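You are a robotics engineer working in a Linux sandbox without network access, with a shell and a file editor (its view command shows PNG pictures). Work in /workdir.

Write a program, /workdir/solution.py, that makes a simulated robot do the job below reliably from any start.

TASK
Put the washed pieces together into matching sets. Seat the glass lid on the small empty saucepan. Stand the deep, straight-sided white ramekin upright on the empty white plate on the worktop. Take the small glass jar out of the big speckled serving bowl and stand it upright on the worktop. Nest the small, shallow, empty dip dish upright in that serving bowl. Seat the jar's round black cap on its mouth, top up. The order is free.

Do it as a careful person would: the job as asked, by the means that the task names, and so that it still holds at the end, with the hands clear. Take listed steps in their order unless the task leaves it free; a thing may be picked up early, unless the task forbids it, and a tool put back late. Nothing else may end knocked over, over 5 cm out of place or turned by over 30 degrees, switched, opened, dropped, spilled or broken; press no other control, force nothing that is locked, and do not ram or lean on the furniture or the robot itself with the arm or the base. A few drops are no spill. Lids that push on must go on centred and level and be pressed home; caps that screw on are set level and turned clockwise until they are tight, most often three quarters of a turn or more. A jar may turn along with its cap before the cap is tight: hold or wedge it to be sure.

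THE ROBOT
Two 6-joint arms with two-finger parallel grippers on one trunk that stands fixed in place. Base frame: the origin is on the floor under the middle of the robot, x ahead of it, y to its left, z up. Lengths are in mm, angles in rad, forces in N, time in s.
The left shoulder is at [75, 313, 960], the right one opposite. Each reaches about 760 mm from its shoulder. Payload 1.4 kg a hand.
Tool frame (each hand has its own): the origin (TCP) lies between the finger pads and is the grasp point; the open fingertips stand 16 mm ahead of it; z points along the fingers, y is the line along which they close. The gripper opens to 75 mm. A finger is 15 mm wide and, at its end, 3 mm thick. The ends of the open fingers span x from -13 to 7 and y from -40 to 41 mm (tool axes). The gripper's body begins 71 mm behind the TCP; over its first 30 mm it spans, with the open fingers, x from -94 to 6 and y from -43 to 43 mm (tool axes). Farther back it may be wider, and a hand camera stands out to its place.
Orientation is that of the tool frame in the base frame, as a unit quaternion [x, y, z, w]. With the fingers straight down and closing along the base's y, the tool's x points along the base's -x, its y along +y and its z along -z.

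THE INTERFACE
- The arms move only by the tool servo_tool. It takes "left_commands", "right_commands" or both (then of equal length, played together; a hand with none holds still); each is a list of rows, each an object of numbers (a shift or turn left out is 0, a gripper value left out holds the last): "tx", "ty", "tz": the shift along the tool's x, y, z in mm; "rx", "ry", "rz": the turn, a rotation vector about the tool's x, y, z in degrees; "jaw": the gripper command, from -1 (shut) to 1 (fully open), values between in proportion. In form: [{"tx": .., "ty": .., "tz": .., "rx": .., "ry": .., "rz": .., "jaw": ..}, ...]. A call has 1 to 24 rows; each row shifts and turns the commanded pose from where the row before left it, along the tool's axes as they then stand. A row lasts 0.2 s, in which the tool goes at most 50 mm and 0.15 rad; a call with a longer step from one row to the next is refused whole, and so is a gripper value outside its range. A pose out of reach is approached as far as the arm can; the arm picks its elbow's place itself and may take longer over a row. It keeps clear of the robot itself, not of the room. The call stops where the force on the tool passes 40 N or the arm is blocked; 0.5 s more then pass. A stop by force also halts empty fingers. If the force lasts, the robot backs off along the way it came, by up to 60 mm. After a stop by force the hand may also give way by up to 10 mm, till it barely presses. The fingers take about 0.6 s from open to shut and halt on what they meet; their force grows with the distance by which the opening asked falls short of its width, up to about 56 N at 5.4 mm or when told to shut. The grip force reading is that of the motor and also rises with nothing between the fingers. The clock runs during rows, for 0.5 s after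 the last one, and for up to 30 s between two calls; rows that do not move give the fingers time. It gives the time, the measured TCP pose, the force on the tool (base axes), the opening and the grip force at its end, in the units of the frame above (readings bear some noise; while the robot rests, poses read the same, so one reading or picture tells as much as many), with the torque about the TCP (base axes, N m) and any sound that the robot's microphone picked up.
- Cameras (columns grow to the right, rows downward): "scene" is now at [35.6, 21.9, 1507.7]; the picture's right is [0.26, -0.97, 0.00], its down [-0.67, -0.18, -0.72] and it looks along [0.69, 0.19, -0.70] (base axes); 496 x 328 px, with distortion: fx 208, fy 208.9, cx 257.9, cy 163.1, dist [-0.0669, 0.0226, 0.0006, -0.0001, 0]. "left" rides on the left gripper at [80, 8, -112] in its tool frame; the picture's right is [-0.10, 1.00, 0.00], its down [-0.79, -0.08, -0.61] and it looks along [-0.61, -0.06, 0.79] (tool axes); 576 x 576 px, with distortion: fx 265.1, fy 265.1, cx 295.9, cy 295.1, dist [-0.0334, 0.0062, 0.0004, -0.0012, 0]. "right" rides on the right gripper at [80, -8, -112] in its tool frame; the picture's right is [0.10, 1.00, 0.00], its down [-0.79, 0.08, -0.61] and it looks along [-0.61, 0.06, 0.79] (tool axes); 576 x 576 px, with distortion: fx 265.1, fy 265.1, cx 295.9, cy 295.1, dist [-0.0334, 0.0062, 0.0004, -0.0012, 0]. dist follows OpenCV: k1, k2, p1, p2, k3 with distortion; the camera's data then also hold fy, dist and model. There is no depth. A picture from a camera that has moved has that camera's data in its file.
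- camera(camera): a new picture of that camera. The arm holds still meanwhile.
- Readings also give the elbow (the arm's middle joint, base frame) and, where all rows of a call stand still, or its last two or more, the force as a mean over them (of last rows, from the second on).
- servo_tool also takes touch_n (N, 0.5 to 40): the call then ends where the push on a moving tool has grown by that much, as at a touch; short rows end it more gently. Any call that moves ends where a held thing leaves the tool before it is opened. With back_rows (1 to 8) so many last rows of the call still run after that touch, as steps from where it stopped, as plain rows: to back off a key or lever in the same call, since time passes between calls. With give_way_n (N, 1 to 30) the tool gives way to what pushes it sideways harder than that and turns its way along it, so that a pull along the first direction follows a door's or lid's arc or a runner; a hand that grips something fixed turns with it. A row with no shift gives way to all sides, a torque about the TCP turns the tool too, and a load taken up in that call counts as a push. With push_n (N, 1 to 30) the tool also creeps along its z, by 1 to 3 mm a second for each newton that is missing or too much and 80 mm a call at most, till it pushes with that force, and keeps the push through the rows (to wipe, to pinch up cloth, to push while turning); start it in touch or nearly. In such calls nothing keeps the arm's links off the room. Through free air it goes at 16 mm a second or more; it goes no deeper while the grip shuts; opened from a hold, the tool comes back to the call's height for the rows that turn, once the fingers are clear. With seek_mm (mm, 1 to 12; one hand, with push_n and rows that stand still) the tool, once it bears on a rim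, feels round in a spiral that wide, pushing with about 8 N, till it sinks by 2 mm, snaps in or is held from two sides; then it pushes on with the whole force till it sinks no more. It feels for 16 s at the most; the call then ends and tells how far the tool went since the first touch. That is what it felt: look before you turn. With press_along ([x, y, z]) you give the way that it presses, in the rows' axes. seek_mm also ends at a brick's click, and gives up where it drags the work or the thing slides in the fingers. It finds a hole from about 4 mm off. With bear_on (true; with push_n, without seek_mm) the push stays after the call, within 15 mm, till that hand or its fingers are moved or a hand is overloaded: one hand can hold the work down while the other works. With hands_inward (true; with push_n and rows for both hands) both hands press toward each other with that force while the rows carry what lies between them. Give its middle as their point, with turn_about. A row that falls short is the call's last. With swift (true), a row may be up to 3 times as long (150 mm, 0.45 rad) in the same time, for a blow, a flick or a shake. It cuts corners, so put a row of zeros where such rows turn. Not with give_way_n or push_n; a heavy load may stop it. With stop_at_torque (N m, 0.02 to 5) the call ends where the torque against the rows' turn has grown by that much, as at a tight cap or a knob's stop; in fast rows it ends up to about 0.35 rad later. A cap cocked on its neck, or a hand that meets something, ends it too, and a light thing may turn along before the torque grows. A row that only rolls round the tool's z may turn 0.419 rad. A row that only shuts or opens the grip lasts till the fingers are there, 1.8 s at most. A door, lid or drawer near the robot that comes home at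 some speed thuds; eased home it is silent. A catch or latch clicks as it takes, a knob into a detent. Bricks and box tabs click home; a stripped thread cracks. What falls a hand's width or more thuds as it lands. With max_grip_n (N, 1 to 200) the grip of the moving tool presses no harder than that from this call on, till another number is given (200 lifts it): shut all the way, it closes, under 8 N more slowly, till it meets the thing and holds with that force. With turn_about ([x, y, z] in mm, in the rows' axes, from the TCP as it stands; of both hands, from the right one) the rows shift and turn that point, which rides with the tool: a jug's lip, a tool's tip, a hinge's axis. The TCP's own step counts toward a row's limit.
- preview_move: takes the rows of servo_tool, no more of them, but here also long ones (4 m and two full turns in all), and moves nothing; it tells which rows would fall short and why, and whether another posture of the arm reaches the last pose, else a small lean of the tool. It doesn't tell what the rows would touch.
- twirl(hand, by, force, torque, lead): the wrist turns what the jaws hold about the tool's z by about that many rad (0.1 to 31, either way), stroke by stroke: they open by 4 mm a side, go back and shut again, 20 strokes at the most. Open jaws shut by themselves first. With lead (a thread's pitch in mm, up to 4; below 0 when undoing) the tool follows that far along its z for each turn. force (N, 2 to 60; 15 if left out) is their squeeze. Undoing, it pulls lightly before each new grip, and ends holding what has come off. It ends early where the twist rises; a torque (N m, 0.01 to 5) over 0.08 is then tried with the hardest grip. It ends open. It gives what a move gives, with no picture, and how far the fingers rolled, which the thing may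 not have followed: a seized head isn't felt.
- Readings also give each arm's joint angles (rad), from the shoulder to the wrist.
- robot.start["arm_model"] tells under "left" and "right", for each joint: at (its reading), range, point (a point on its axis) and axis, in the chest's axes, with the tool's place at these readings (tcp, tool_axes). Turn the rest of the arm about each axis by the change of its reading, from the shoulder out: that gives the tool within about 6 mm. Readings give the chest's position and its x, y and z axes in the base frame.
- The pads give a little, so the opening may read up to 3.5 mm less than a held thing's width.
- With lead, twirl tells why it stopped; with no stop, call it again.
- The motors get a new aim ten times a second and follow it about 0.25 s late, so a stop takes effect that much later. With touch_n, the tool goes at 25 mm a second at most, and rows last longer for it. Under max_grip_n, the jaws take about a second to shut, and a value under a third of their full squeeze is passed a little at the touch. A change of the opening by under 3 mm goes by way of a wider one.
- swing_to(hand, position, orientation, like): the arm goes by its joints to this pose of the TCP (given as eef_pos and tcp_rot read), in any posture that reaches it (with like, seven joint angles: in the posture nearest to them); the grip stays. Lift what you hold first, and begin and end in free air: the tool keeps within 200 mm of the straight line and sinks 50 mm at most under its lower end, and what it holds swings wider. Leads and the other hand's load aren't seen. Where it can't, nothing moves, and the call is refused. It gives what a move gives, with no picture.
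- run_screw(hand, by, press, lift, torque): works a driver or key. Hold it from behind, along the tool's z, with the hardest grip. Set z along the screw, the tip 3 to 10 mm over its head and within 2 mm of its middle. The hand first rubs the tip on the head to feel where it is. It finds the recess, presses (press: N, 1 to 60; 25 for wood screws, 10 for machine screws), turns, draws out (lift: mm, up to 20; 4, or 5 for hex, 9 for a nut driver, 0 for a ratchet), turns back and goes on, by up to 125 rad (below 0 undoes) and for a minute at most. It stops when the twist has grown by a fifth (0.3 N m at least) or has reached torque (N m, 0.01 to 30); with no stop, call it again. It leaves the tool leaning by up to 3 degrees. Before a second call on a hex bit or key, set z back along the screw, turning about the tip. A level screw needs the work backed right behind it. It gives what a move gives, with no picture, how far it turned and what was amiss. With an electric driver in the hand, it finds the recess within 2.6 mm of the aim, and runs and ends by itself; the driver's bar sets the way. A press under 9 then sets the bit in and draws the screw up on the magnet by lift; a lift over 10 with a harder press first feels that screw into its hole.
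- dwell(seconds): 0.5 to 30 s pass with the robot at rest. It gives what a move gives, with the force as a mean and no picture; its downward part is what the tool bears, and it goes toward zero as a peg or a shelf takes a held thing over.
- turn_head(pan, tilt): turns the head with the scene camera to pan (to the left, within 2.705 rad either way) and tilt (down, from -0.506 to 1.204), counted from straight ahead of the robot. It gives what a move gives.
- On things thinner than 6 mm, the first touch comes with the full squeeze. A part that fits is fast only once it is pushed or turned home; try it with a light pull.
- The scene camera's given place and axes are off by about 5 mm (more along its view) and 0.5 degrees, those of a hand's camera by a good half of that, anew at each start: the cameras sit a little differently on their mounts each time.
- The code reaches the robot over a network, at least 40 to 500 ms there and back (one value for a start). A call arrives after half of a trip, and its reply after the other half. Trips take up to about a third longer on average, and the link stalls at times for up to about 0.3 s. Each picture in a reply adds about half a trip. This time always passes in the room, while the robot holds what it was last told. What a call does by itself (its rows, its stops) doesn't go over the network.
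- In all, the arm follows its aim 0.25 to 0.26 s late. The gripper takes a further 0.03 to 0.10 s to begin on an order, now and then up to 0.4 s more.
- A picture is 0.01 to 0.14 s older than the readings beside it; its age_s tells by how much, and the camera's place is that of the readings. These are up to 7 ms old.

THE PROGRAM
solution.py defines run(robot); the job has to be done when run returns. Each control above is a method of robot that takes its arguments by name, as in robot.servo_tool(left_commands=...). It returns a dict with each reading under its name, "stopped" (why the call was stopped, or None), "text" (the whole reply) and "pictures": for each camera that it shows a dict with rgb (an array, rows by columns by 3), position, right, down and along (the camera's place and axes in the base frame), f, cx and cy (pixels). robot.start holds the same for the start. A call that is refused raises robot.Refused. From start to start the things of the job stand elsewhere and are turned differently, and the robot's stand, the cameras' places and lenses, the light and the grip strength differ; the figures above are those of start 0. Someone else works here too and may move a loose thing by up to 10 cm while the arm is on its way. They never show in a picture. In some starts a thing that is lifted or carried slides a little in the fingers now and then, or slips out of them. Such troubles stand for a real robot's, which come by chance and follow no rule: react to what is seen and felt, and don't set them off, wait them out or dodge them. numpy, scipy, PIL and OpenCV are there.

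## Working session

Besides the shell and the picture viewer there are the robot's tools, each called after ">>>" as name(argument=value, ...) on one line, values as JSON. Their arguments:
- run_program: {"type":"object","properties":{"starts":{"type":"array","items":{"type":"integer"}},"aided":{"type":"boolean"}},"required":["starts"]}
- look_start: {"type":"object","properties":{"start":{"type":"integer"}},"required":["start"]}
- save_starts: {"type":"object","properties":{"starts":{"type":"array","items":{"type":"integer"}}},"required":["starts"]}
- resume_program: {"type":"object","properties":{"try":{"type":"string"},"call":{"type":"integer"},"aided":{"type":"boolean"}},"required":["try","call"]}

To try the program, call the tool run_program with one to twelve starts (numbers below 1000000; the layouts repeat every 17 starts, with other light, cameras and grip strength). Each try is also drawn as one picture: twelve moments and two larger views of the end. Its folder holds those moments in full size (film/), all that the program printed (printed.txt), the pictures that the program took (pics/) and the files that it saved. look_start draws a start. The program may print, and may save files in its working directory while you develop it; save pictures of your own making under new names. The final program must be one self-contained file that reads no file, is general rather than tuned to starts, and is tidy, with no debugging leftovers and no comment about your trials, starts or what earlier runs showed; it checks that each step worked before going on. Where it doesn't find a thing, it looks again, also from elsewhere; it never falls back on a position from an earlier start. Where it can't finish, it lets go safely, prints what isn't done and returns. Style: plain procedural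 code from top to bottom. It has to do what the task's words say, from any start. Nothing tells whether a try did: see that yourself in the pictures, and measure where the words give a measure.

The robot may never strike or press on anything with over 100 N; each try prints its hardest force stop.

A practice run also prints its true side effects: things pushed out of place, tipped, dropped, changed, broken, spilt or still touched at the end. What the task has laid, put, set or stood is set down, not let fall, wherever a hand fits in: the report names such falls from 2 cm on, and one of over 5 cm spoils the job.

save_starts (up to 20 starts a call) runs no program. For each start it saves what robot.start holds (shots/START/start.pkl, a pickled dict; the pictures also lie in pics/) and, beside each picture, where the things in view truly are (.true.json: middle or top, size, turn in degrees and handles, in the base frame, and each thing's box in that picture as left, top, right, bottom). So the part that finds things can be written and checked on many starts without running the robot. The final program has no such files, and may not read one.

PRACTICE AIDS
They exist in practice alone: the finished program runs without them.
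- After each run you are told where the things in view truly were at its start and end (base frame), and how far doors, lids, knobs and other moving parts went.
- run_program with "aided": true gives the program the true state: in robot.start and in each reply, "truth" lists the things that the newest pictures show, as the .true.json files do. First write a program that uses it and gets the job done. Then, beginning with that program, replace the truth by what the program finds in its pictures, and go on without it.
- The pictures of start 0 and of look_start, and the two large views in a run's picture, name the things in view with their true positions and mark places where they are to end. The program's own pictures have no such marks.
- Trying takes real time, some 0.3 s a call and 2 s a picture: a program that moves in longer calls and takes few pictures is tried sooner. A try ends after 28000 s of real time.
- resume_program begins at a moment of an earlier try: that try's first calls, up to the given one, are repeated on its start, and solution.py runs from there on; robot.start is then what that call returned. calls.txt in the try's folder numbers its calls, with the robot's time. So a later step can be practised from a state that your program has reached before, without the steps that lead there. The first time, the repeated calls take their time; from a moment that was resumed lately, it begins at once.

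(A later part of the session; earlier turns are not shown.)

```bash
cd /workdir/dev; cat mk.sh; wc -l p1.py p2.py p3.py; cat p1.py
```

```text
#!/bin/bash
cd /workdir/dev
if [ "$1" = final ]; then cat p1.py p2.py p3.py > ../solution.py; else cat p1.py p2.py p3.py wrap.py > ../solution.py; fi
python -m py_compile ../solution.py && wc -l ../solution.py
  544 p1.py
  211 p2.py
  685 p3.py
 1440 total
"""Puts the washed pieces together: lid on pan, ramekin on plate, jar out and capped, dish in bowl.

All the pieces are bodies of revolution. Their outlines are fitted to the edges in every picture, and
one Gaussian belief holds where they are and how far the arms and cameras are off their readings.
Lengths are in mm, angles in rad unless named otherwise, and poses are 4 x 4 matrices.
"""
import cv2
import numpy as np
from numpy.linalg import inv, norm

TOP = 900.0
SIDE = {'left': 1, 'right': -1}
OTHER = {'left': 'right', 'right': 'left'}

# Half sections (radius, height, 1 where the corner shows as a crease), from the foot outward and up.
PROFILES = {
    'bowl': [(0, 0, 0), (39, 0, 0), (46.5, 5, 0), (70.3, 20.4, 0), (87.8, 38, 0), (100.9, 61, 0),
             (105.8, 83.5, 1), (105, 85, 0), (103.2, 85, 0), (102.3, 83.8, 1), (96.5, 61, 0), (84, 40, 0),
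             (67, 23, 0), (42, 8, 0), (0, 7, 0)],
    'plate': [(0, 0, 0), (60, 0, 0), (69, 3.5, 0), (86, 9.2, 0), (100.2, 18.6, 1), (99.2, 20, 0), (96, 19, 0),
              (85, 12.5, 0), (62, 7, 0), (0, 7, 0)],
    'pan': [(0, 0, 0), (75, 0, 0), (81, 2.5, 0), (84, 9, 0), (84, 88, 0), (87.5, 92.3, 1), (86.3, 93.7, 0),
            (84, 91, 0), (82, 87, 1), (81.5, 5, 0), (0, 4, 0)],
    'lid': [(0, 0, 0), (80, 0, 1), (80.6, 7, 0), (89.5, 7.2, 0), (89.9, 10.5, 1), (82, 13.7, 1), (50, 23.5, 0),
            (11.5, 31.5, 1), (9.5, 37.5, 0), (11, 43.5, 0), (18.8, 47.7, 0), (20.7, 52, 0), (20.2, 55.2, 0),
            (17, 57.3, 0), (12, 58, 1), (0, 58, 0)],
    'cap': [(0, 0, 0), (25.2, 0, 0), (24.7, 11, 0), (23, 12.5, 0), (0, 12.5, 0)],
    'ramekin': [(0, 0, 0), (41.3, 0, 0), (42.7, 2, 0), (43.8, 36, 0), (45, 37.3, 0), (45, 44.8, 1),
                (43.9, 46, 0), (41.6, 46, 0), (40.6, 44.7, 1), (38.5, 6, 0), (0, 5, 0)],
    'dish': [(0, 0, 0), (24, 0, 0), (27.5, 3, 0), (35.2, 10, 0), (39.3, 16.5, 0), (42.4, 28.8, 1), (41.7, 30, 0),
             (40.3, 30, 0), (39.6, 28.8, 1), (36.5, 17.5, 0), (32.5, 11.5, 0), (23, 5, 0), (0, 4, 0)],
    'jar': [(0, 0, 0), (27.5, 0, 0), (30, 4, 0), (30, 53, 1), (29.7, 58, 0), (27, 65, 0), (24.2, 70, 1),
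            (22.8, 76, 0), (23, 80, 0), (22.2, 85.2, 1), (20, 86, 0), (0, 86, 0)],
}
# The radii between which things show through the lid.
GLASS = (22, 78)
# What each loose piece can rest on besides the worktop: that thing, the height there, the room to the sides.
SEATS = {'lid': ('pan', 86, 8), 'ramekin': ('plate', 6.5, 45), 'dish': ('bowl', 7, 30), 'jar': ('bowl', 7, 25),
         'cap': ('jar', 80, 6)}
# What marks each thing: the least fit of its outline, the greatest brightness of its middle and the range of
# that of its face (both against the surroundings), and the range of its face against its rim.
LOOKS = {'bowl': (.34, 1.3, (.7, 1.3), (0, 9)), 'plate': (.36, 1.5, (.85, 1.5), (0, 9)),
         'pan': (.25, .85, (.2, .75), (0, 9)), 'cap': (.5, .9, (0, .5), (0, 9)),
         'ramekin': (.22, 1.0, (.45, 1.0), (0, .84)), 'lid': (.19, .6, (.55, 1.05), (0, 9)),
         'dish': (.32, 1.4, (.6, 1.3), (.9, 9)), 'jar': (.14, 1.2, (.6, 1.3), (0, 9))}

# Edges of the right hand's fingers as its camera sees them: side, then (x, y beyond the pad, z) in tool axes.
FINGER_EDGES = [(-1, [(8.7, 2.1, 7.7), (7.7, 6.6, -14.2), (8.0, 22.0, -51.6), (6.4, 23.2, -68.2)]),
                (1, [(8.0, 1.9, 7.8), (8.6, 5.6, -15.8), (8.2, 22.8, -55.6)]),
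                (-1, [(-9.0, 0, 11.3), (-43.9, 0, -44.6)]), (1, [(-9.8, 0, 11.9), (-47.2, 0, -42.5)])]
FINGER_HULL = np.array([(5, -2, 19), (5, 5, 19), (-11, -2, 15), (-11, 5, 15), (10, -2, 8), (10, 9, -15),
                        (10, -2, -65), (10, 25, -53), (10, 25, -65), (-60, -2, -60), (-60, 25, -60)], float)

# The belief: six numbers for each entry, with their spread before anything is seen.
SPREADS = {'scene': [4, 4, 6, .008, .008, .008]}
for side in SIDE:
    SPREADS[side, 'joints'] = [.012, .022, .022, .04, .018, .035]
    SPREADS[side, 'tool'] = [3, 3, 3, .018, .018, .035]
    SPREADS[side, 'flex'] = [2.5, 2.5, 2.5, .008, .008, .008]
    SPREADS[side, 'mount'] = [2, 2, 3.3, .005, .005, .005]
STANDING = [6, 6, .3, .002, .002, .002]
SPREADS.update({name: STANDING for name in PROFILES})
SLOT = {key: slice(6 * i, 6 * i + 6) for i, key in enumerate(SPREADS)}
OUTLINE_ERROR = np.diag(np.square([.3, .3, .4, .006, .006, .006]))

# How far a piece may have slid in the fingers, or have been shifted where it stands, since it was last seen.
SLIDE, SHIFT = np.array([5, 1.5, 5, .08, .14, .08]), np.array([10, 10, 0, 0, 0, 0])
SUPPORT = .4

# The joints' friction as an angle, the first joint's play, and the joints' ranges with a margin.
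FRICTION = np.array([.0028, .0085, .005, .0035, .003, .0037])
PLAY = np.array([.003, 0, 0, 0, 0, 0])
# How far each joint gives for a newton at a lever of one mm, and what the pieces weigh.
GIVE = np.array([0, 9, 12.5, 52, 0, 0]) * 1e-6
WEIGHTS = {'lid': 3.8, 'ramekin': 2.2, 'jar': 1.1, 'dish': .7, 'cap': .1, None: 0}
LOWEST = np.array([-2.4, -1.4, .46, -1.5, -1.5, -2.0])
HIGHEST = np.array([2.4, 1.9, 2.9, 1.5, 1.5, 2.0])

# How each piece is pinched: radius and height of the pinch, depth of the fingertips below it, the opening to
# come with, the range of the opening that holds it, the tool's tilts to choose from and its lean (degrees).
PINCHES = {'lid': (0, 52, None, 75, (33, 46), range(30, 90, 5), 0),
           'jar': (0, 50, 17, 75, (52, 64), range(25, 70, 5), 0),
           'cap': (0, 7, 6, 75, (44, 54), range(15, 55, 5), 0),
           'ramekin': (41.5, 40, 17, 40, (3, 14), range(25, 70, 5), 2),
           'dish': (39.3, 24, 9, 28, (1.2, 12), range(25, 60, 5), 12)}
EMPTY = 1.2
PAD = np.array([(8, 0, -68), (8, 0, -15), (8.5, 0, 8), (5, 0, 16.5), (-9.5, 0, 12), (-46, 0, -43), (-80, 0, -68)])

# The slants at which each piece may be set down where reach or room ask for it.
SLANTS = {'lid': (0, .07, .14), 'jar': (0, .07, .14), 'cap': (0, .04), 'ramekin': (0, .07, .14), 'dish': (0, .12, .24)}
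# How closely each piece is aligned before it is lowered, and how high it hovers meanwhile.
ALIGNING = {'lid': (2.5, 20), 'jar': (5, 16), 'cap': (1, 12), 'ramekin': (5, 16), 'dish': (5, 16)}
# How far off its seat's middle, how proud and how tilted a piece may end.
LIMITS = {'lid': (5, 4, .03), 'jar': (np.inf, 4, .1), 'cap': (4, 3, .09), 'ramekin': (25, 4, .08), 'dish': (28, 5, .17)}
# Screwing: a stroke, the most that a tight cap yields and the least turn of a thread (degrees); a tight twist (N m).
STROKE, STALL, THREAD, TIGHT = 75, 15, 240, .6

belief, arms, things, shapes, worktop = {}, {}, {}, {}, {}
random = np.random.default_rng(0)


class Setback(Exception):
    """A step did not work: its arguments are why, and the thing that was missed, if any."""


# ---------------------------------------------------------------- poses and the arm

def frame(shift=(0, 0, 0), turn=(0, 0, 0)):
    pose = np.eye(4)
    pose[:3, :3] = cv2.Rodrigues(np.array(turn, float))[0]
    pose[:3, 3] = shift
    return pose


def twist(pose):
    return np.r_[pose[:3, 3], cv2.Rodrigues(pose[:3, :3].copy())[0].ravel()]


def carry_points(pose, points):
    return points @ pose[:3, :3].T + pose[:3, 3]


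def tool_frame(place, heading, tilt, lean=0):
    """A tool that points down, is tilted away from the robot and leant sideways (degrees)."""
    return (frame(place, (0, 0, np.radians(heading))) @ frame(turn=(np.radians(lean), 0, 0))
            @ frame(turn=(0, -np.radians(tilt), 0)) @ np.diag([-1., 1, -1, 1]))


def shoulder(hand):
    return np.array([60., 300 * SIDE[hand], 960])


def forward(hand, q):
    return (frame(shoulder(hand), (0, 0, q[0])) @ frame((20, 0, 0), (0, q[1], 0))
            @ frame((0, 0, 264), (0, q[2] - .2402, 0)) @ frame((0, 0, 252.2), (0, q[3] + .2402, 0))
            @ frame((0, 0, 74), (-q[4], 0, 0)) @ frame(turn=(0, 0, q[5])) @ frame((44, 0, 166.4)))


def inverse(hand, pose):
    """The joint angles for a tool pose, and the span from shoulder to wrist that it needs."""
    across, along = pose[:3, 0], pose[:3, 2]
    wrist = pose[:3, 3] - 166.4 * along - 44 * across - shoulder(hand)
    base = np.arctan2(wrist[1], wrist[0])
    out = np.array([np.cos(base), np.sin(base), 0])
    pitch = np.arctan2(along @ out, along[2]) % (2 * np.pi)
    ahead, up = wrist @ out - 20 - 74 * np.sin(pitch), wrist[2] - 74 * np.cos(pitch)
    span = np.hypot(ahead, up)
    bend = np.arccos(np.clip((span ** 2 - 264 ** 2 - 252.2 ** 2) / (2 * 264 * 252.2), -1, 1))
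    upper = np.arctan2(ahead, up) - np.arctan2(252.2 * np.sin(bend), 264 + 252.2 * np.cos(bend))
    unrolled = out * np.cos(pitch) - (0, 0, np.sin(pitch))
    return np.array([base, upper, bend + .2402, pitch - upper - bend - .2402,
                     np.arcsin(np.clip(along[1] * out[0] - along[0] * out[1], -1, 1)),
                     np.arctan2(np.linalg.det([unrolled, across, along]), unrolled @ across)]), span


# ---------------------------------------------------------------- the belief

def offset(key, state=None):
    values = (belief['mean'] if state is None else state)[SLOT[key]]
    return frame(values[:3], values[3:])


def tool_pose(hand, state=None, joints=None):
    """Where the tool truly is, at the present joint readings or at given ones."""
    state = belief['mean'] if state is None else state
    joints = arms[hand]['joints'] + arms[hand]['slack'] if joints is None else joints
    return (forward(hand, joints + state[SLOT[hand, 'joints']])
            @ offset((hand, 'tool'), state) @ offset((hand, 'flex'), state))


def thing_pose(name, state=None):
    thing = things[name]
    base = tool_pose(thing['hand'], state) if thing['hand'] else frame(thing['at'])
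    return base @ offset(name, state) @ thing['grip']


def place_of(name):
    return thing_pose(name)[:3, 3]


def camera_pose(view, state=None):
    camera = view['camera']
    if camera == 'scene':
        return view['given'] @ offset('scene', state)
    return tool_pose(camera, state) @ arms[camera]['mount'] @ offset((camera, 'mount'), state)


def seen_pose(view, name, state):
    pose = tool_pose(view['camera'], state) if name == 'fingers' else thing_pose(name, state)
    return inv(camera_pose(view, state)) @ pose


def forget(key, keep=0.0, spread=None):
    """Lets an entry of the belief fall back toward zero and toward its spread."""
    slot = SLOT[key]
    belief['mean'][slot] *= keep
    belief['cov'][slot] *= keep
    belief['cov'][:, slot] *= keep
    loosen(np.sqrt(1 - keep ** 2) * np.array(SPREADS[key] if spread is None else spread), key)


def loosen(spread, *keys):
    """Allows for an unknown change that some entries of the belief have made together."""
    for one in keys:
        for other in keys:
            belief['cov'][SLOT[one], SLOT[other]] += np.diag(np.square(spread))


def set_standing(name, place, on=None, spread=STANDING):
    things[name] = {'hand': None, 'at': np.array(place, float), 'grip': np.eye(4), 'on': on, 'checked': False}
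    forget(name, spread=spread)


# ---------------------------------------------------------------- shapes

def make_shape(profile):
    radius, height, crease = np.array(profile, float).T
    normal = np.c_[np.diff(height), -np.diff(radius)]
    solid = np.zeros((int(4 * height.max()) + 321, int(4 * radius.max()) + 161), np.uint8)
    cv2.fillPoly(solid, [np.round(64 * np.c_[radius, height + 40]).astype(np.int32)], 1, shift=4)
    field = (cv2.distanceTransform(1 - solid, cv2.DIST_L2, 5) - cv2.distanceTransform(solid, cv2.DIST_L2, 5)) / 4
    return {'r': radius, 'z': height, 'crease': crease > 0, 'normal': normal / norm(normal, axis=1)[:, None],
            'field': field, 'radius': radius.max(), 'height': height.max()}


def opaque_part(name):
    """The shape that hides what lies behind a thing."""
    if name != 'lid':
        return shapes[name]
    field = shapes[name]['field'].copy()
    field[:, 4 * GLASS[0]:4 * GLASS[1]] = 9
    return {**shapes[name], 'field': field}


def distance(shape, points):
    """How far points (in the thing's own axes) are from its surface, up to about 40 mm."""
    field = shape['field']
    row = np.clip(4 * points[..., 2] + 160.5, 0, field.shape[0] - 1).astype(int)
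    column = np.minimum(4 * np.hypot(points[..., 0], points[..., 1]) + .5, field.shape[1] - 1).astype(int)
    return field[row, column]


def hidden(shape, points, eye, slack):
    length = norm(eye - points, axis=1)
    ray = (eye - points) / length[:, None]
    middle, reach = np.array([0, 0, shape['height'] / 2]), np.hypot(shape['radius'], shape['height'] / 2)
    closest = ((middle - points) * ray).sum(1)
    near = (norm(points + closest[:, None] * ray - middle, axis=1) < reach) & (closest > -reach)
    steps = np.clip(closest[near, None] + np.arange(-reach, reach, 1.5), 1.5, length[near, None])
    result = np.zeros(len(points), bool)
    result[near] = (distance(shape, points[near, None] + steps[..., None] * ray[near, None]) < slack).any(1)
    return result


def contour(shape, eye, gap):
    """Points and tangents of the silhouettes and creases that are seen from the eye."""
    r, z, n = shape['r'], shape['z'], shape['normal']
    away, bearing = np.hypot(eye[0], eye[1]) + 1e-6, np.arctan2(eye[1], eye[0])
    found = []
    for i in range(1, len(r) - 1):
        count = max(12, int(2 * np.pi * r[i] / gap))
        angle = (np.arange(count) + .5) * 2 * np.pi / count
        before, after = (n[j, 0] * (away * np.cos(angle) - r[i]) + n[j, 1] * (eye[2] - z[i]) for j in (i - 1, i))
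        convex = n[i - 1, 0] * n[i, 1] > n[i - 1, 1] * n[i, 0]
        angle = bearing + angle[(before * after < 0) & convex | shape['crease'][i] & ((before > 0) | (after > 0))]
        cos, sin = np.cos(angle), np.sin(angle)
        found.append(np.c_[r[i] * cos, r[i] * sin, z[i] + 0 * cos, -sin, cos, 0 * cos])
    for i in np.flatnonzero(n[:, 0] > .05):
        grazing = (r[i] - n[i, 1] * (eye[2] - z[i]) / n[i, 0]) / away
        count = round(np.hypot(r[i + 1] - r[i], z[i + 1] - z[i]) / gap)
        if abs(grazing) < 1 and count:
            share = (np.arange(count) + .5) / count
            radius, height = r[i] + share * (r[i + 1] - r[i]), z[i] + share * (z[i + 1] - z[i])
            for angle in (bearing + np.arccos(grazing), bearing - np.arccos(grazing)):
                cos, sin = np.cos(angle), np.sin(angle)
                tangent = np.tile([-n[i, 1] * cos, -n[i, 1] * sin, n[i, 0]], (count, 1))
                found.append(np.c_[radius * cos, radius * sin, height, tangent])
    found = np.vstack(found)
    found = found[~hidden(shape, found[:, :3], eye, -.45)]
    return found[:, :3], found[:, 3:]


def finger_contour(hand):
    points, tangents = [], []
    for side, corners in FINGER_EDGES:
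        corners = (np.array(corners) + (0, arms[hand]['opening'] / 2, 0)) * (1, -side * SIDE[hand], 1)
        for start, end in zip(corners, corners[1:]):
            points.append(start + np.linspace(.1, .9, 12)[:, None] * (end - start))
            tangents.append(np.tile((end - start) / norm(end - start), (12, 1)))
    return np.vstack(points), np.vstack(tangents)


# ---------------------------------------------------------------- pictures

def project(view, points):
    lens = view['picture']
    k1, k2, p1, p2 = lens['dist'][:4]
    depth = np.maximum(points[..., 2], 1e-3)
    x, y = points[..., 0] / depth, points[..., 1] / depth
    square = np.minimum(x * x + y * y, 9)
    gain = 1 + k1 * square + k2 * square ** 2
    pixels = np.stack([lens['f'] * (x * gain + 2 * p1 * x * y + p2 * (square + 2 * x * x)) + lens['cx'],
                       lens['fy'] * (y * gain + 2 * p2 * x * y + p1 * (square + 2 * y * y)) + lens['cy']], -1)
    pixels[(depth < 20) | (square > 3.5)] = -1e4
    return pixels


def sample(image, pixels):
    flat = pixels.astype(np.float32).reshape(len(pixels), -1, 2)
    values = cv2.remap(image, flat, None, cv2.INTER_LINEAR)
    return values.reshape(pixels.shape[:-1] + image.shape[2:])


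def given_pose(picture):
    pose = frame(picture['position'])
    left, _, right = np.linalg.svd(np.array([picture['right'], picture['down'], picture['along']], float).T)
    pose[:3, :3] = left @ right
    return pose


def make_view(camera, picture):
    """A picture with its colour gradients, its edge directions and the part that the hand leaves free."""
    rgb = picture['rgb'].astype(np.float32)
    grey = rgb.mean(2)
    mixed = cv2.GaussianBlur(rgb, (0, 0), .8) @ np.float32([[1 / 3, .5, .7], [1 / 3, .5, -.7], [1 / 3, -1, 0]])
    level = 8 * (cv2.GaussianBlur(grey, (0, 0), 8)[..., None] + 25)
    gx, gy = cv2.Sobel(mixed, -1, 1, 0) / level, cv2.Sobel(mixed, -1, 0, 1) / level
    energy = (gx * gx + gy * gy).sum(2)
    noise = 4 * np.median(energy) + .004 ** 2
    scale = energy + noise + .7 * cv2.GaussianBlur(energy, (0, 0), 3)
    free = np.zeros(grey.shape, np.float32)
    free[4:-4, 4:-4] = 1
    view = {'camera': camera, 'picture': picture, 'given': given_pose(picture), 'grey': grey, 'gx': gx, 'gy': gy,
            'noise': noise, 'free': free}
    if camera in arms:
        to_camera = inv(arms[camera]['mount'] @ offset((camera, 'mount')))
        for side in (-1, 1):
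            hull = (FINGER_HULL + (0, arms[camera]['opening'] / 2, 0)) * (1, side, 1)
            pixels = project(view, carry_points(to_camera, hull))
            cv2.fillConvexPoly(free, cv2.convexHull(np.round(pixels).astype(np.int32)), 0)
        free[378:, 60:520] = 0
    view['lines'] = np.dstack([(gx * gx - gy * gy).sum(2), (2 * gx * gy).sum(2)]) * (free / scale)[..., None]
    return view


def agreement(lines, pixels, normal):
    """How well the picture's edges run along an outline: 1 along it, -1 across it."""
    found = sample(lines, pixels)
    return found[..., 0] * (normal[:, 0] ** 2 - normal[:, 1] ** 2) + found[..., 1] * 2 * normal[:, 0] * normal[:, 1]


def outlines(view, state, names, spacing=4):
    """The visible outline of each thing in the picture, and how it shifts with a twist of that thing."""
    focal = view['picture']['f']
    poses = {name: seen_pose(view, name, state) for name in {*things, *names}}
    result = {}
    for name in names:
        pose = poses[name]
        if name == 'fingers':
            gap, (points, tangents) = 3, finger_contour(view['camera'])
        else:
            gap = max(1.5, spacing * norm(pose[:3, 3]) / focal)
            points, tangents = contour(shapes[name], inv(pose)[:3, 3], gap)
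            keep = sample(view['free'], project(view, carry_points(pose, points))[:, None])[:, 0] > .99
            if name == 'cap' and things[name]['hand']:
                keep &= points[:, 2] < 9  # seen from so low, the glossy top has no sure edge
            for other in things:
                if other != name:
                    back = inv(poses[other])
                    keep[keep] = ~hidden(opaque_part(other), carry_points(back @ pose, points[keep]), back[:3, 3], .3)
            points, tangents = points[keep], tangents[keep]
        if len(points) < 8:
            continue
        seen = carry_points(pose, points)
        pixels = project(view, seen)
        shift = np.stack([100 * (project(view, seen + .01 * axis) - pixels) for axis in pose[:3, :3].T], 2)
        run = np.einsum('pij,pj->pi', shift, tangents)
        length = norm(run, axis=1) + 1e-9
        result[name] = {'pixels': pixels, 'normal': run[:, ::-1] * (1, -1) / length[:, None],
                        'shift': np.dstack([shift, np.cross(points[:, None], shift)]),
                        'weight': np.minimum(length * gap / spacing, 1), 'blur': .3 * focal / seen[:, 2]}
    return result


def edges_near(view, outline, reach):
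    """Offsets and strengths of the edges that run beside each point of an outline."""
    steps = np.arange(-reach, reach + .01, .5)
    normal = outline['normal'][:, None]
    tangent = normal[..., ::-1] * (-1, 1)
    pixels = (outline['pixels'][:, None] + steps[:, None] * normal)[:, :, None]
    pixels = pixels + np.array([[-1.5], [0], [1.5]]) * tangent[:, None]
    gx, gy = sample(view['gx'], pixels).mean(2), sample(view['gy'], pixels).mean(2)
    across, along = (((gx * way[..., :1] + gy * way[..., 1:]) ** 2).sum(2) for way in (normal, tangent))
    size = np.sqrt(across)
    before, here, after = size[:, :-2], size[:, 1:-1], size[:, 2:]
    peak = (here >= before) & (here > after)
    offsets = steps[1:-1] + .25 * peak * (before - after) / np.minimum(before - 2 * here + after, -1e-9)
    around = cv2.GaussianBlur(across, (0, 1), sigmaX=5, borderType=cv2.BORDER_REPLICATE)
    strength = np.maximum(across - 2 * along, 0) / (across + view['noise'] + .7 * around)
    return offsets, strength[:, 1:-1] * peak


def slopes(view, names):
    """How each thing's pose in the camera changes with the belief."""
    state, camera = belief['mean'], view['camera']
    result = {}
    for name in names:
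        back = inv(seen_pose(view, name, state))
        result[name] = np.zeros((6, len(state)))
        for key, slot in SLOT.items():
            if key in (name, camera) or key[0] == camera:
                for i in range(slot.start, slot.stop):
                    moved = state.copy()
                    moved[i] += 1e-4
                    result[name][:, i] = twist(back @ seen_pose(view, name, moved)) / 1e-4
    return result


def guesses(view, state, cov, names, slope, blur):
    """Many states drawn about one, sorted by how well their outlines lie on the edges."""
    values, vectors = np.linalg.eigh(cov)
    draws = random.standard_normal((3000, len(state))) * np.sqrt(abs(values))
    draws[:1000] *= random.random((1000, len(state))) < .6
    draws[:500] *= .4
    draws[0] = 0
    draws = draws @ vectors.T
    lines = cv2.GaussianBlur(view['lines'], (0, 0), blur)
    score = np.zeros(len(draws))
    for name, outline in outlines(view, state, names, 8).items():
        moves = draws @ slope[name].T @ outline['shift'].reshape(-1, 6).T
        pixels = outline['pixels'] + moves.reshape(len(draws), -1, 2)
        score += agreement(lines, pixels, outline['normal']) @ outline['weight']
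    return state + draws[np.argsort(-score)]


def fine_fit(view, known, state, names, slope, widths):
    """Pulls the outlines onto the edges. Gives the new belief, each outline's support and an overall score."""
    prior = inv(known['cov'])
    for width in widths:
        found = outlines(view, state, names)
        edges = {name: edges_near(view, outline, 3 * width + 2) for name, outline in found.items()}
        step = np.zeros(len(state))
        for _ in range(5):
            stiffness, pull = prior.copy(), prior @ (known['mean'] - state)
            support, score = {}, 0
            for name, outline in found.items():
                offsets, strength = edges[name]
                rows = np.einsum('pi,pij->pj', outline['normal'], outline['shift'])
                sigma = np.hypot(width, outline['blur'])
                miss = (offsets - (rows @ (slope[name] @ step))[:, None]) / sigma[:, None]
                votes = strength * np.exp(-.5 * miss ** 2)
                total = votes.sum(1) + 1e-9
                matched = outline['weight'] * total / (total + .15)
                weighted = rows.T * .3 * matched / sigma ** 2
                local = weighted @ rows
                damped = slope[name].T @ inv(np.eye(6) + local @ OUTLINE_ERROR)
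                stiffness += damped @ local @ slope[name]
                pull += damped @ weighted @ ((votes * offsets).sum(1) / total)
                support[name] = (matched.sum() / outline['weight'].sum(), outline['weight'].sum())
                score += matched.sum() - .15 * outline['weight'].sum()
            step = np.linalg.solve(stiffness, pull)
        state = state + step
    change = state - known['mean']
    return {'mean': state, 'cov': inv(stiffness), 'support': support, 'score': score - .5 * change @ prior @ change}


def best_fit(fits):
    return max(fits, key=lambda result: result['score'])


def fit_alone(view, state, name, slope):
    """Searches widely for one thing's pose while all else stays as in a given state."""
    slot = SLOT[name]
    own = {'mean': state.copy(), 'cov': 1e-10 * np.eye(len(state))}
    own['mean'][slot], own['cov'][slot, slot] = belief['mean'][slot], belief['cov'][slot, slot]
    centre = own['mean']
    for scale, blur, widths in ((1.2, 2.5, (3, 1.5, .9)), (.5, 1.2, (1.5, .9))):
        starts = [state, *guesses(view, centre, scale ** 2 * own['cov'], [name], slope, blur)[:8]]
        centre = state = best_fit(fine_fit(view, own, start, [name], slope, widths) for start in starts)['mean']
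    return state


def fit(view, loose=None):
    """The belief that best explains a picture. The search is wider while the camera's arm is not known yet."""
    names = list(things)
    slope = slopes(view, names)
    standing = [name for name in names if not things[name]['hand']]
    best = fine_fit(view, belief, belief['mean'], names, slope, (2.5, 1.4, .9))
    known = view['camera'] == 'scene' or arms[view['camera']]['known']
    for wide in (1.2,) if known else (1.2, 1.2, .7, .7):
        centre = belief['mean'] if wide > 1 else best['mean']
        for state in guesses(view, centre, wide ** 2 * belief['cov'], standing, slope, 2.5)[:2 if known else 6]:
            for scale, blur in ((.45, 1.8), (.2, 1.2)):
                state = guesses(view, state, scale ** 2 * belief['cov'], standing, slope, blur)[0]
            best = best_fit([best, fine_fit(view, belief, state, names, slope, (2, 1.4, .9))])
    if loose:
        state = fit_alone(view, best['mean'], loose, slope)
        best = best_fit([best, fine_fit(view, belief, state, names, slope, (2, 1.4, .9))])
    return best


def adopt(result):
    belief['mean'], belief['cov'] = result['mean'], (result['cov'] + result['cov'].T) / 2


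def calibrate_mount(view, widths):
    """Finds how the hand's camera sits on its mount from where the open fingers show."""
    slope = slopes(view, ['fingers'])
    adopt(fine_fit(view, belief, belief['mean'], ['fingers'], slope, widths))


def read(reply):
    """Takes the arms' readings from a reply, and follows the play in the first joint."""
    for hand, arm in arms.items():
        angle, flip = reply[hand + '_joint angles'], -SIDE[hand]
        joints = np.array([flip * angle[0], angle[1], angle[3], angle[4], flip * (np.pi / 2 - angle[5]),
                           flip * angle[6]])
        change = joints - arm.get('joints', joints)
        arm['slack'] = np.clip(arm['slack'] - change, -PLAY, PLAY)
        arm.update(joints=joints, opening=reply[hand + '_opening'], moment=reply[hand + '_moment'][2])


def begin(start):
    for table in (belief, arms, things, worktop):
        table.clear()
    worktop.update(doubted=[], seated={'jar'}, tight=False)
    shapes.update({name: make_shape(profile) for name, profile in PROFILES.items()})
    belief['cov'] = np.diag(np.square(np.concatenate(list(SPREADS.values()))))
    belief['mean'] = np.zeros(len(belief['cov']))
    for hand in SIDE:
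        arms[hand] = {'slack': np.zeros(6), 'way': np.zeros(6), 'sag': np.zeros(6), 'known': False, 'wide': 75}
    read(start)
    for hand, arm in arms.items():
        arm['aim'], arm['looked'] = arm['joints'].copy(), forward(hand, arm['joints'])
        arm['mount'] = inv(arm['looked']) @ given_pose(start['pictures'][hand])
        calibrate_mount(make_view(hand, start['pictures'][hand]), (8, 6, 4, 2.5, 1.5, 1))


def drift(hand):
    """What was known of the arm's bending fades with the way that it has gone since its last picture."""
    pose = forward(hand, arms[hand]['joints'])
    gone = twist(inv(arms[hand]['looked']) @ pose)
    forget((hand, 'flex'), np.exp(-(norm(gone[:3]) + 150 * norm(gone[3:]) + 3) / 250))
    arms[hand]['looked'] = pose
```

```bash
cd /workdir/dev; cat p2.py
```

```text
# ---------------------------------------------------------------- finding things

def grey_at(view, points):
    """The picture's brightness at points of the room; not a number where it does not show them."""
    pixels = project(view, carry_points(inv(camera_pose(view)), points))
    return np.where(sample(view['free'], pixels) > .99, sample(view['grey'], pixels), np.nan)


def grid(xs, ys, height):
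    return np.stack(np.meshgrid(xs, ys, [height], indexing='ij'), -1)[:, :, 0]


def find_worktop(view):
    """Finds the worktop's front edge, where the brightness last steps up, and the dark hob to its left."""
    xs, ys = np.arange(180, 600, 2.), np.arange(-100, 900, 3.)
    grey = grey_at(view, grid(xs, np.arange(-240, 240, 4.), TOP))
    step = np.median(np.nan_to_num(np.log((grey[6:] + 5) / (grey[:-6] + 5))), axis=1)
    if step.max() < .1:
        return False
    last = np.flatnonzero(step >= .1)[-1]
    front = xs[3 + max(range(max(last - 6, 0), last + 1), key=lambda i: step[i])]
    grey = grey_at(view, grid(front + np.arange(90, 750, 4.), ys, TOP))
    dark = (grey < .38 * np.median(np.nan_to_num(grey[:, :100]))).mean(0) > .5
    if dark.any():
        worktop.update(front=front, hob=ys[dark.argmax()])
    return dark.any()


def outline_scores(view, name, xs, ys, height):
    """How well the thing's outline fits the picture at each place of a grid."""
    camera = camera_pose(view)
    back, shape = inv(camera), shapes[name]
    scores = np.zeros((len(xs), len(ys)))
    for i in range(0, len(xs), 24):
        for j in range(0, len(ys), 24):
            places = grid(xs[i:i + 24], ys[j:j + 24], height)
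            middle = places.mean((0, 1))
            points, tangents = contour(shape, camera[:3, 3] - middle, max(shape['radius'] / 7, 4))
            run = (project(view, carry_points(back, middle + points + .1 * tangents))
                   - project(view, carry_points(back, middle + points)))
            length = norm(run, axis=1) + 1e-9
            pixels = project(view, carry_points(back, places.reshape(-1, 1, 3) + points))
            along = agreement(view['lines'], pixels, run[:, ::-1] * (1, -1) / length[:, None])
            scores[i:i + 24, j:j + 24] = (along @ length / length.sum()).reshape(places.shape[:2])
    return scores


def ring(radius, height, count=16):
    angle = np.arange(count) * 2 * np.pi / count
    return np.c_[radius * np.cos(angle), radius * np.sin(angle), np.full(count, height)]


def tone_misfit(view, name, place):
    """How much darker or lighter the place is than the thing would be."""
    def tones(radius, height):
        return np.nan_to_num(grey_at(view, place + ring(radius, height))) + 1

    if name == 'jar' and 'cap' in worktop['seated']:
        name, place = 'cap', place + (0, 0, SEATS['cap'][1])
    radius, height = shapes[name]['radius'], shapes[name]['height']
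    around = np.percentile(tones(radius + 25, 0), 75)
    middle, face = np.median(tones(.1 * radius, height)), np.median(tones(.6 * radius, height))
    rim = np.median(np.max([tones(radius - inset, height) for inset in (1, 2.5, 4)], axis=0))
    _, lightest, on_worktop, on_rim = LOOKS[name]
    return max(0, middle / around - lightest, on_worktop[0] - face / around, face / around - on_worktop[1],
               2 * (on_rim[0] - face / rim), 2 * (face / rim - on_rim[1]))


def unexplained(view, names):
    """A view without the edges that lie on the outlines of some known things."""
    lines = view['lines'].copy()
    for outline in outlines(view, belief['mean'], names, 2).values():
        for pixel in np.round(outline['pixels']).astype(int).tolist():
            cv2.circle(lines, pixel, 2, 0, -1)
    return {**view, 'lines': lines}


def candidates(view, name):
    """The best places for a thing, as (score, place, what it rests on): on the worktop or on its seat."""
    step = 3.5 if view['camera'] == 'scene' else 2.5
    areas = [(worktop['front'] + np.arange(0, 480, step), worktop['hob'] - np.arange(120, 900, step), TOP, None)]
    seat, height, room = SEATS.get(name, (None, 0, 0))
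    if seat in things:
        x, y, z = place_of(seat)
        areas.append((x + np.arange(-room, room, 2.), y + np.arange(-room, room, 2.), z + height, seat))
    found = []
    for xs, ys, height, on in areas:
        scores = outline_scores(unexplained(view, set(things) - {on}), name, xs, ys, height)
        scores += bool(on) * (.1 if name in worktop['seated'] else -.1)
        peaks = np.argwhere(scores == cv2.dilate(scores, np.ones((9, 9))))
        for i, j in sorted(peaks, key=lambda peak: -scores[tuple(peak)])[:12]:
            place = np.array([xs[i], ys[j], height])
            if min(norm((place - shoulder(hand))[:2]) for hand in SIDE) < 800:
                doubts = sum(other == name and norm(place - spot) < 15 for other, spot in worktop['doubted'])
                found.append((scores[i, j] - tone_misfit(view, name, place) - .1 * doubts, place, on))
    return sorted(found, key=lambda entry: -entry[0])


def has_room(name, place, on):
    """Whether a thing could stand there without running into another one."""
    return all(norm((place - place_of(other))[:2]) > shapes[name]['radius'] + shapes[other]['radius'] - 30
               for other, thing in things.items()
               if other not in (name, on) and thing['on'] != name and not thing['hand'])


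def is_missed(view, result, name):
    """Whether a thing would be in view where it is thought to be, but does not show there."""
    support, length = result['support'].get(name, (0, 0))
    return length >= (8 if view['camera'] == 'scene' else 30) and support < SUPPORT


def match_in_turn(view, names):
    """Gives each thing in turn the best place that those before it have left, as (score, name, place, seat)."""
    matches = []
    for name in names:
        for score, place, on in candidates(view, name):
            if score >= LOOKS[name][0] and has_room(name, place, on):
                set_standing(name, place, on)
                matches.append((score, name, place, on))
                break
    for match in matches:
        del things[match[1]]
    return matches


def find_missing(view):
    """Searches a picture for each thing whose place is not known."""
    names = sorted(LOOKS, key=lambda name: name == 'cap' and name in worktop['seated'])
    orders = [[name for name in names if name not in things]]
    if {'lid', 'pan'} <= set(orders[0]):  # the rim of one can pass for that of the other
        orders.append([{'lid': 'pan', 'pan': 'lid'}.get(name, name) for name in orders[0]])
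    readings = [match_in_turn(view, order) for order in orders]
    for _, name, place, on in max(readings, key=lambda matches: sum(match[0] for match in matches)):
        set_standing(name, place, on)


def take_view(robot, camera):
    if camera in arms:
        read(robot.dwell(seconds=.8))  # the soft arm sways on after its motors have stopped
        drift(camera)
    return make_view(camera, robot.camera(camera=camera)['pictures'][camera])


def survey(robot, camera):
    """Checks the known things in a new picture, and finds the others."""
    view = take_view(robot, camera)
    if 'front' not in worktop and not find_worktop(view):
        return
    if things:
        result = fit(view)
        kept = [name for name, thing in things.items() if thing['hand'] or not is_missed(view, result, name)]
        for name in set(things) - set(kept) - {things[name]['on'] for name in kept}:
            del things[name]
    find_missing(view)
    if things:
        adopt(fit(view))


def has_view(hand):
    """Whether the hand's camera is above the worktop and has nothing right before its lens."""
    camera = camera_pose({'camera': hand})
    ahead = carry_points(camera, np.array([0, 0, 15]))
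    return camera[2, 3] > TOP + 10 and all(distance(shapes[name], carry_points(back, ahead)) > 20
                                           for name, back in obstacles().items())


def look(robot, hand, *wanted):
    """Updates the belief from the hand's camera. The wanted things may have moved a little, but have to show."""
    if not has_view(hand):
        return {}
    view = take_view(robot, hand)
    for name in wanted:
        loosen(.08 * (SLIDE if things[name]['hand'] else SHIFT), name)
    if arms[hand]['opening'] > 72 and not held_by(hand):
        calibrate_mount(view, (1.5, 1))
    result, steady = fit(view), belief['cov'].copy()
    for name in wanted:
        kept = belief['cov'].copy()
        loosen(SLIDE if things[name]['hand'] else SHIFT, name)
        moved = fit(view, name)
        if moved['score'] > result['score'] + 2 + .05 * moved['support'].get(name, (0, 0))[1]:
            result = moved
        else:
            belief['cov'] = kept
    missed = [name for name in wanted if is_missed(view, result, name)]
    if missed:
        belief['cov'] = steady
        for part in ('joints', 'tool'):
            loosen(.3 * np.array(SPREADS[hand, part]), (hand, part))
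        arms[hand]['known'] = False
        name = missed[-1]
        raise Setback(f'the {name} is not where it was thought to be', None if things[name]['hand'] else name)
    adopt(result)
    for name in wanted:
        arms[hand]['known'] = things[name]['checked'] = True
    return result['support']


def lose(name):
    """Drops a thing that did not show where it was thought to stand, and doubts that place from now on."""
    if name in things and not things[name]['hand']:
        worktop['doubted'].append((name, place_of(name)))
        seat = things.pop(name)['on']
        if seat in things and not things[seat]['checked']:
            lose(seat)


def held_by(hand):
    return next((name for name, thing in things.items() if thing['hand'] == hand), None)
```

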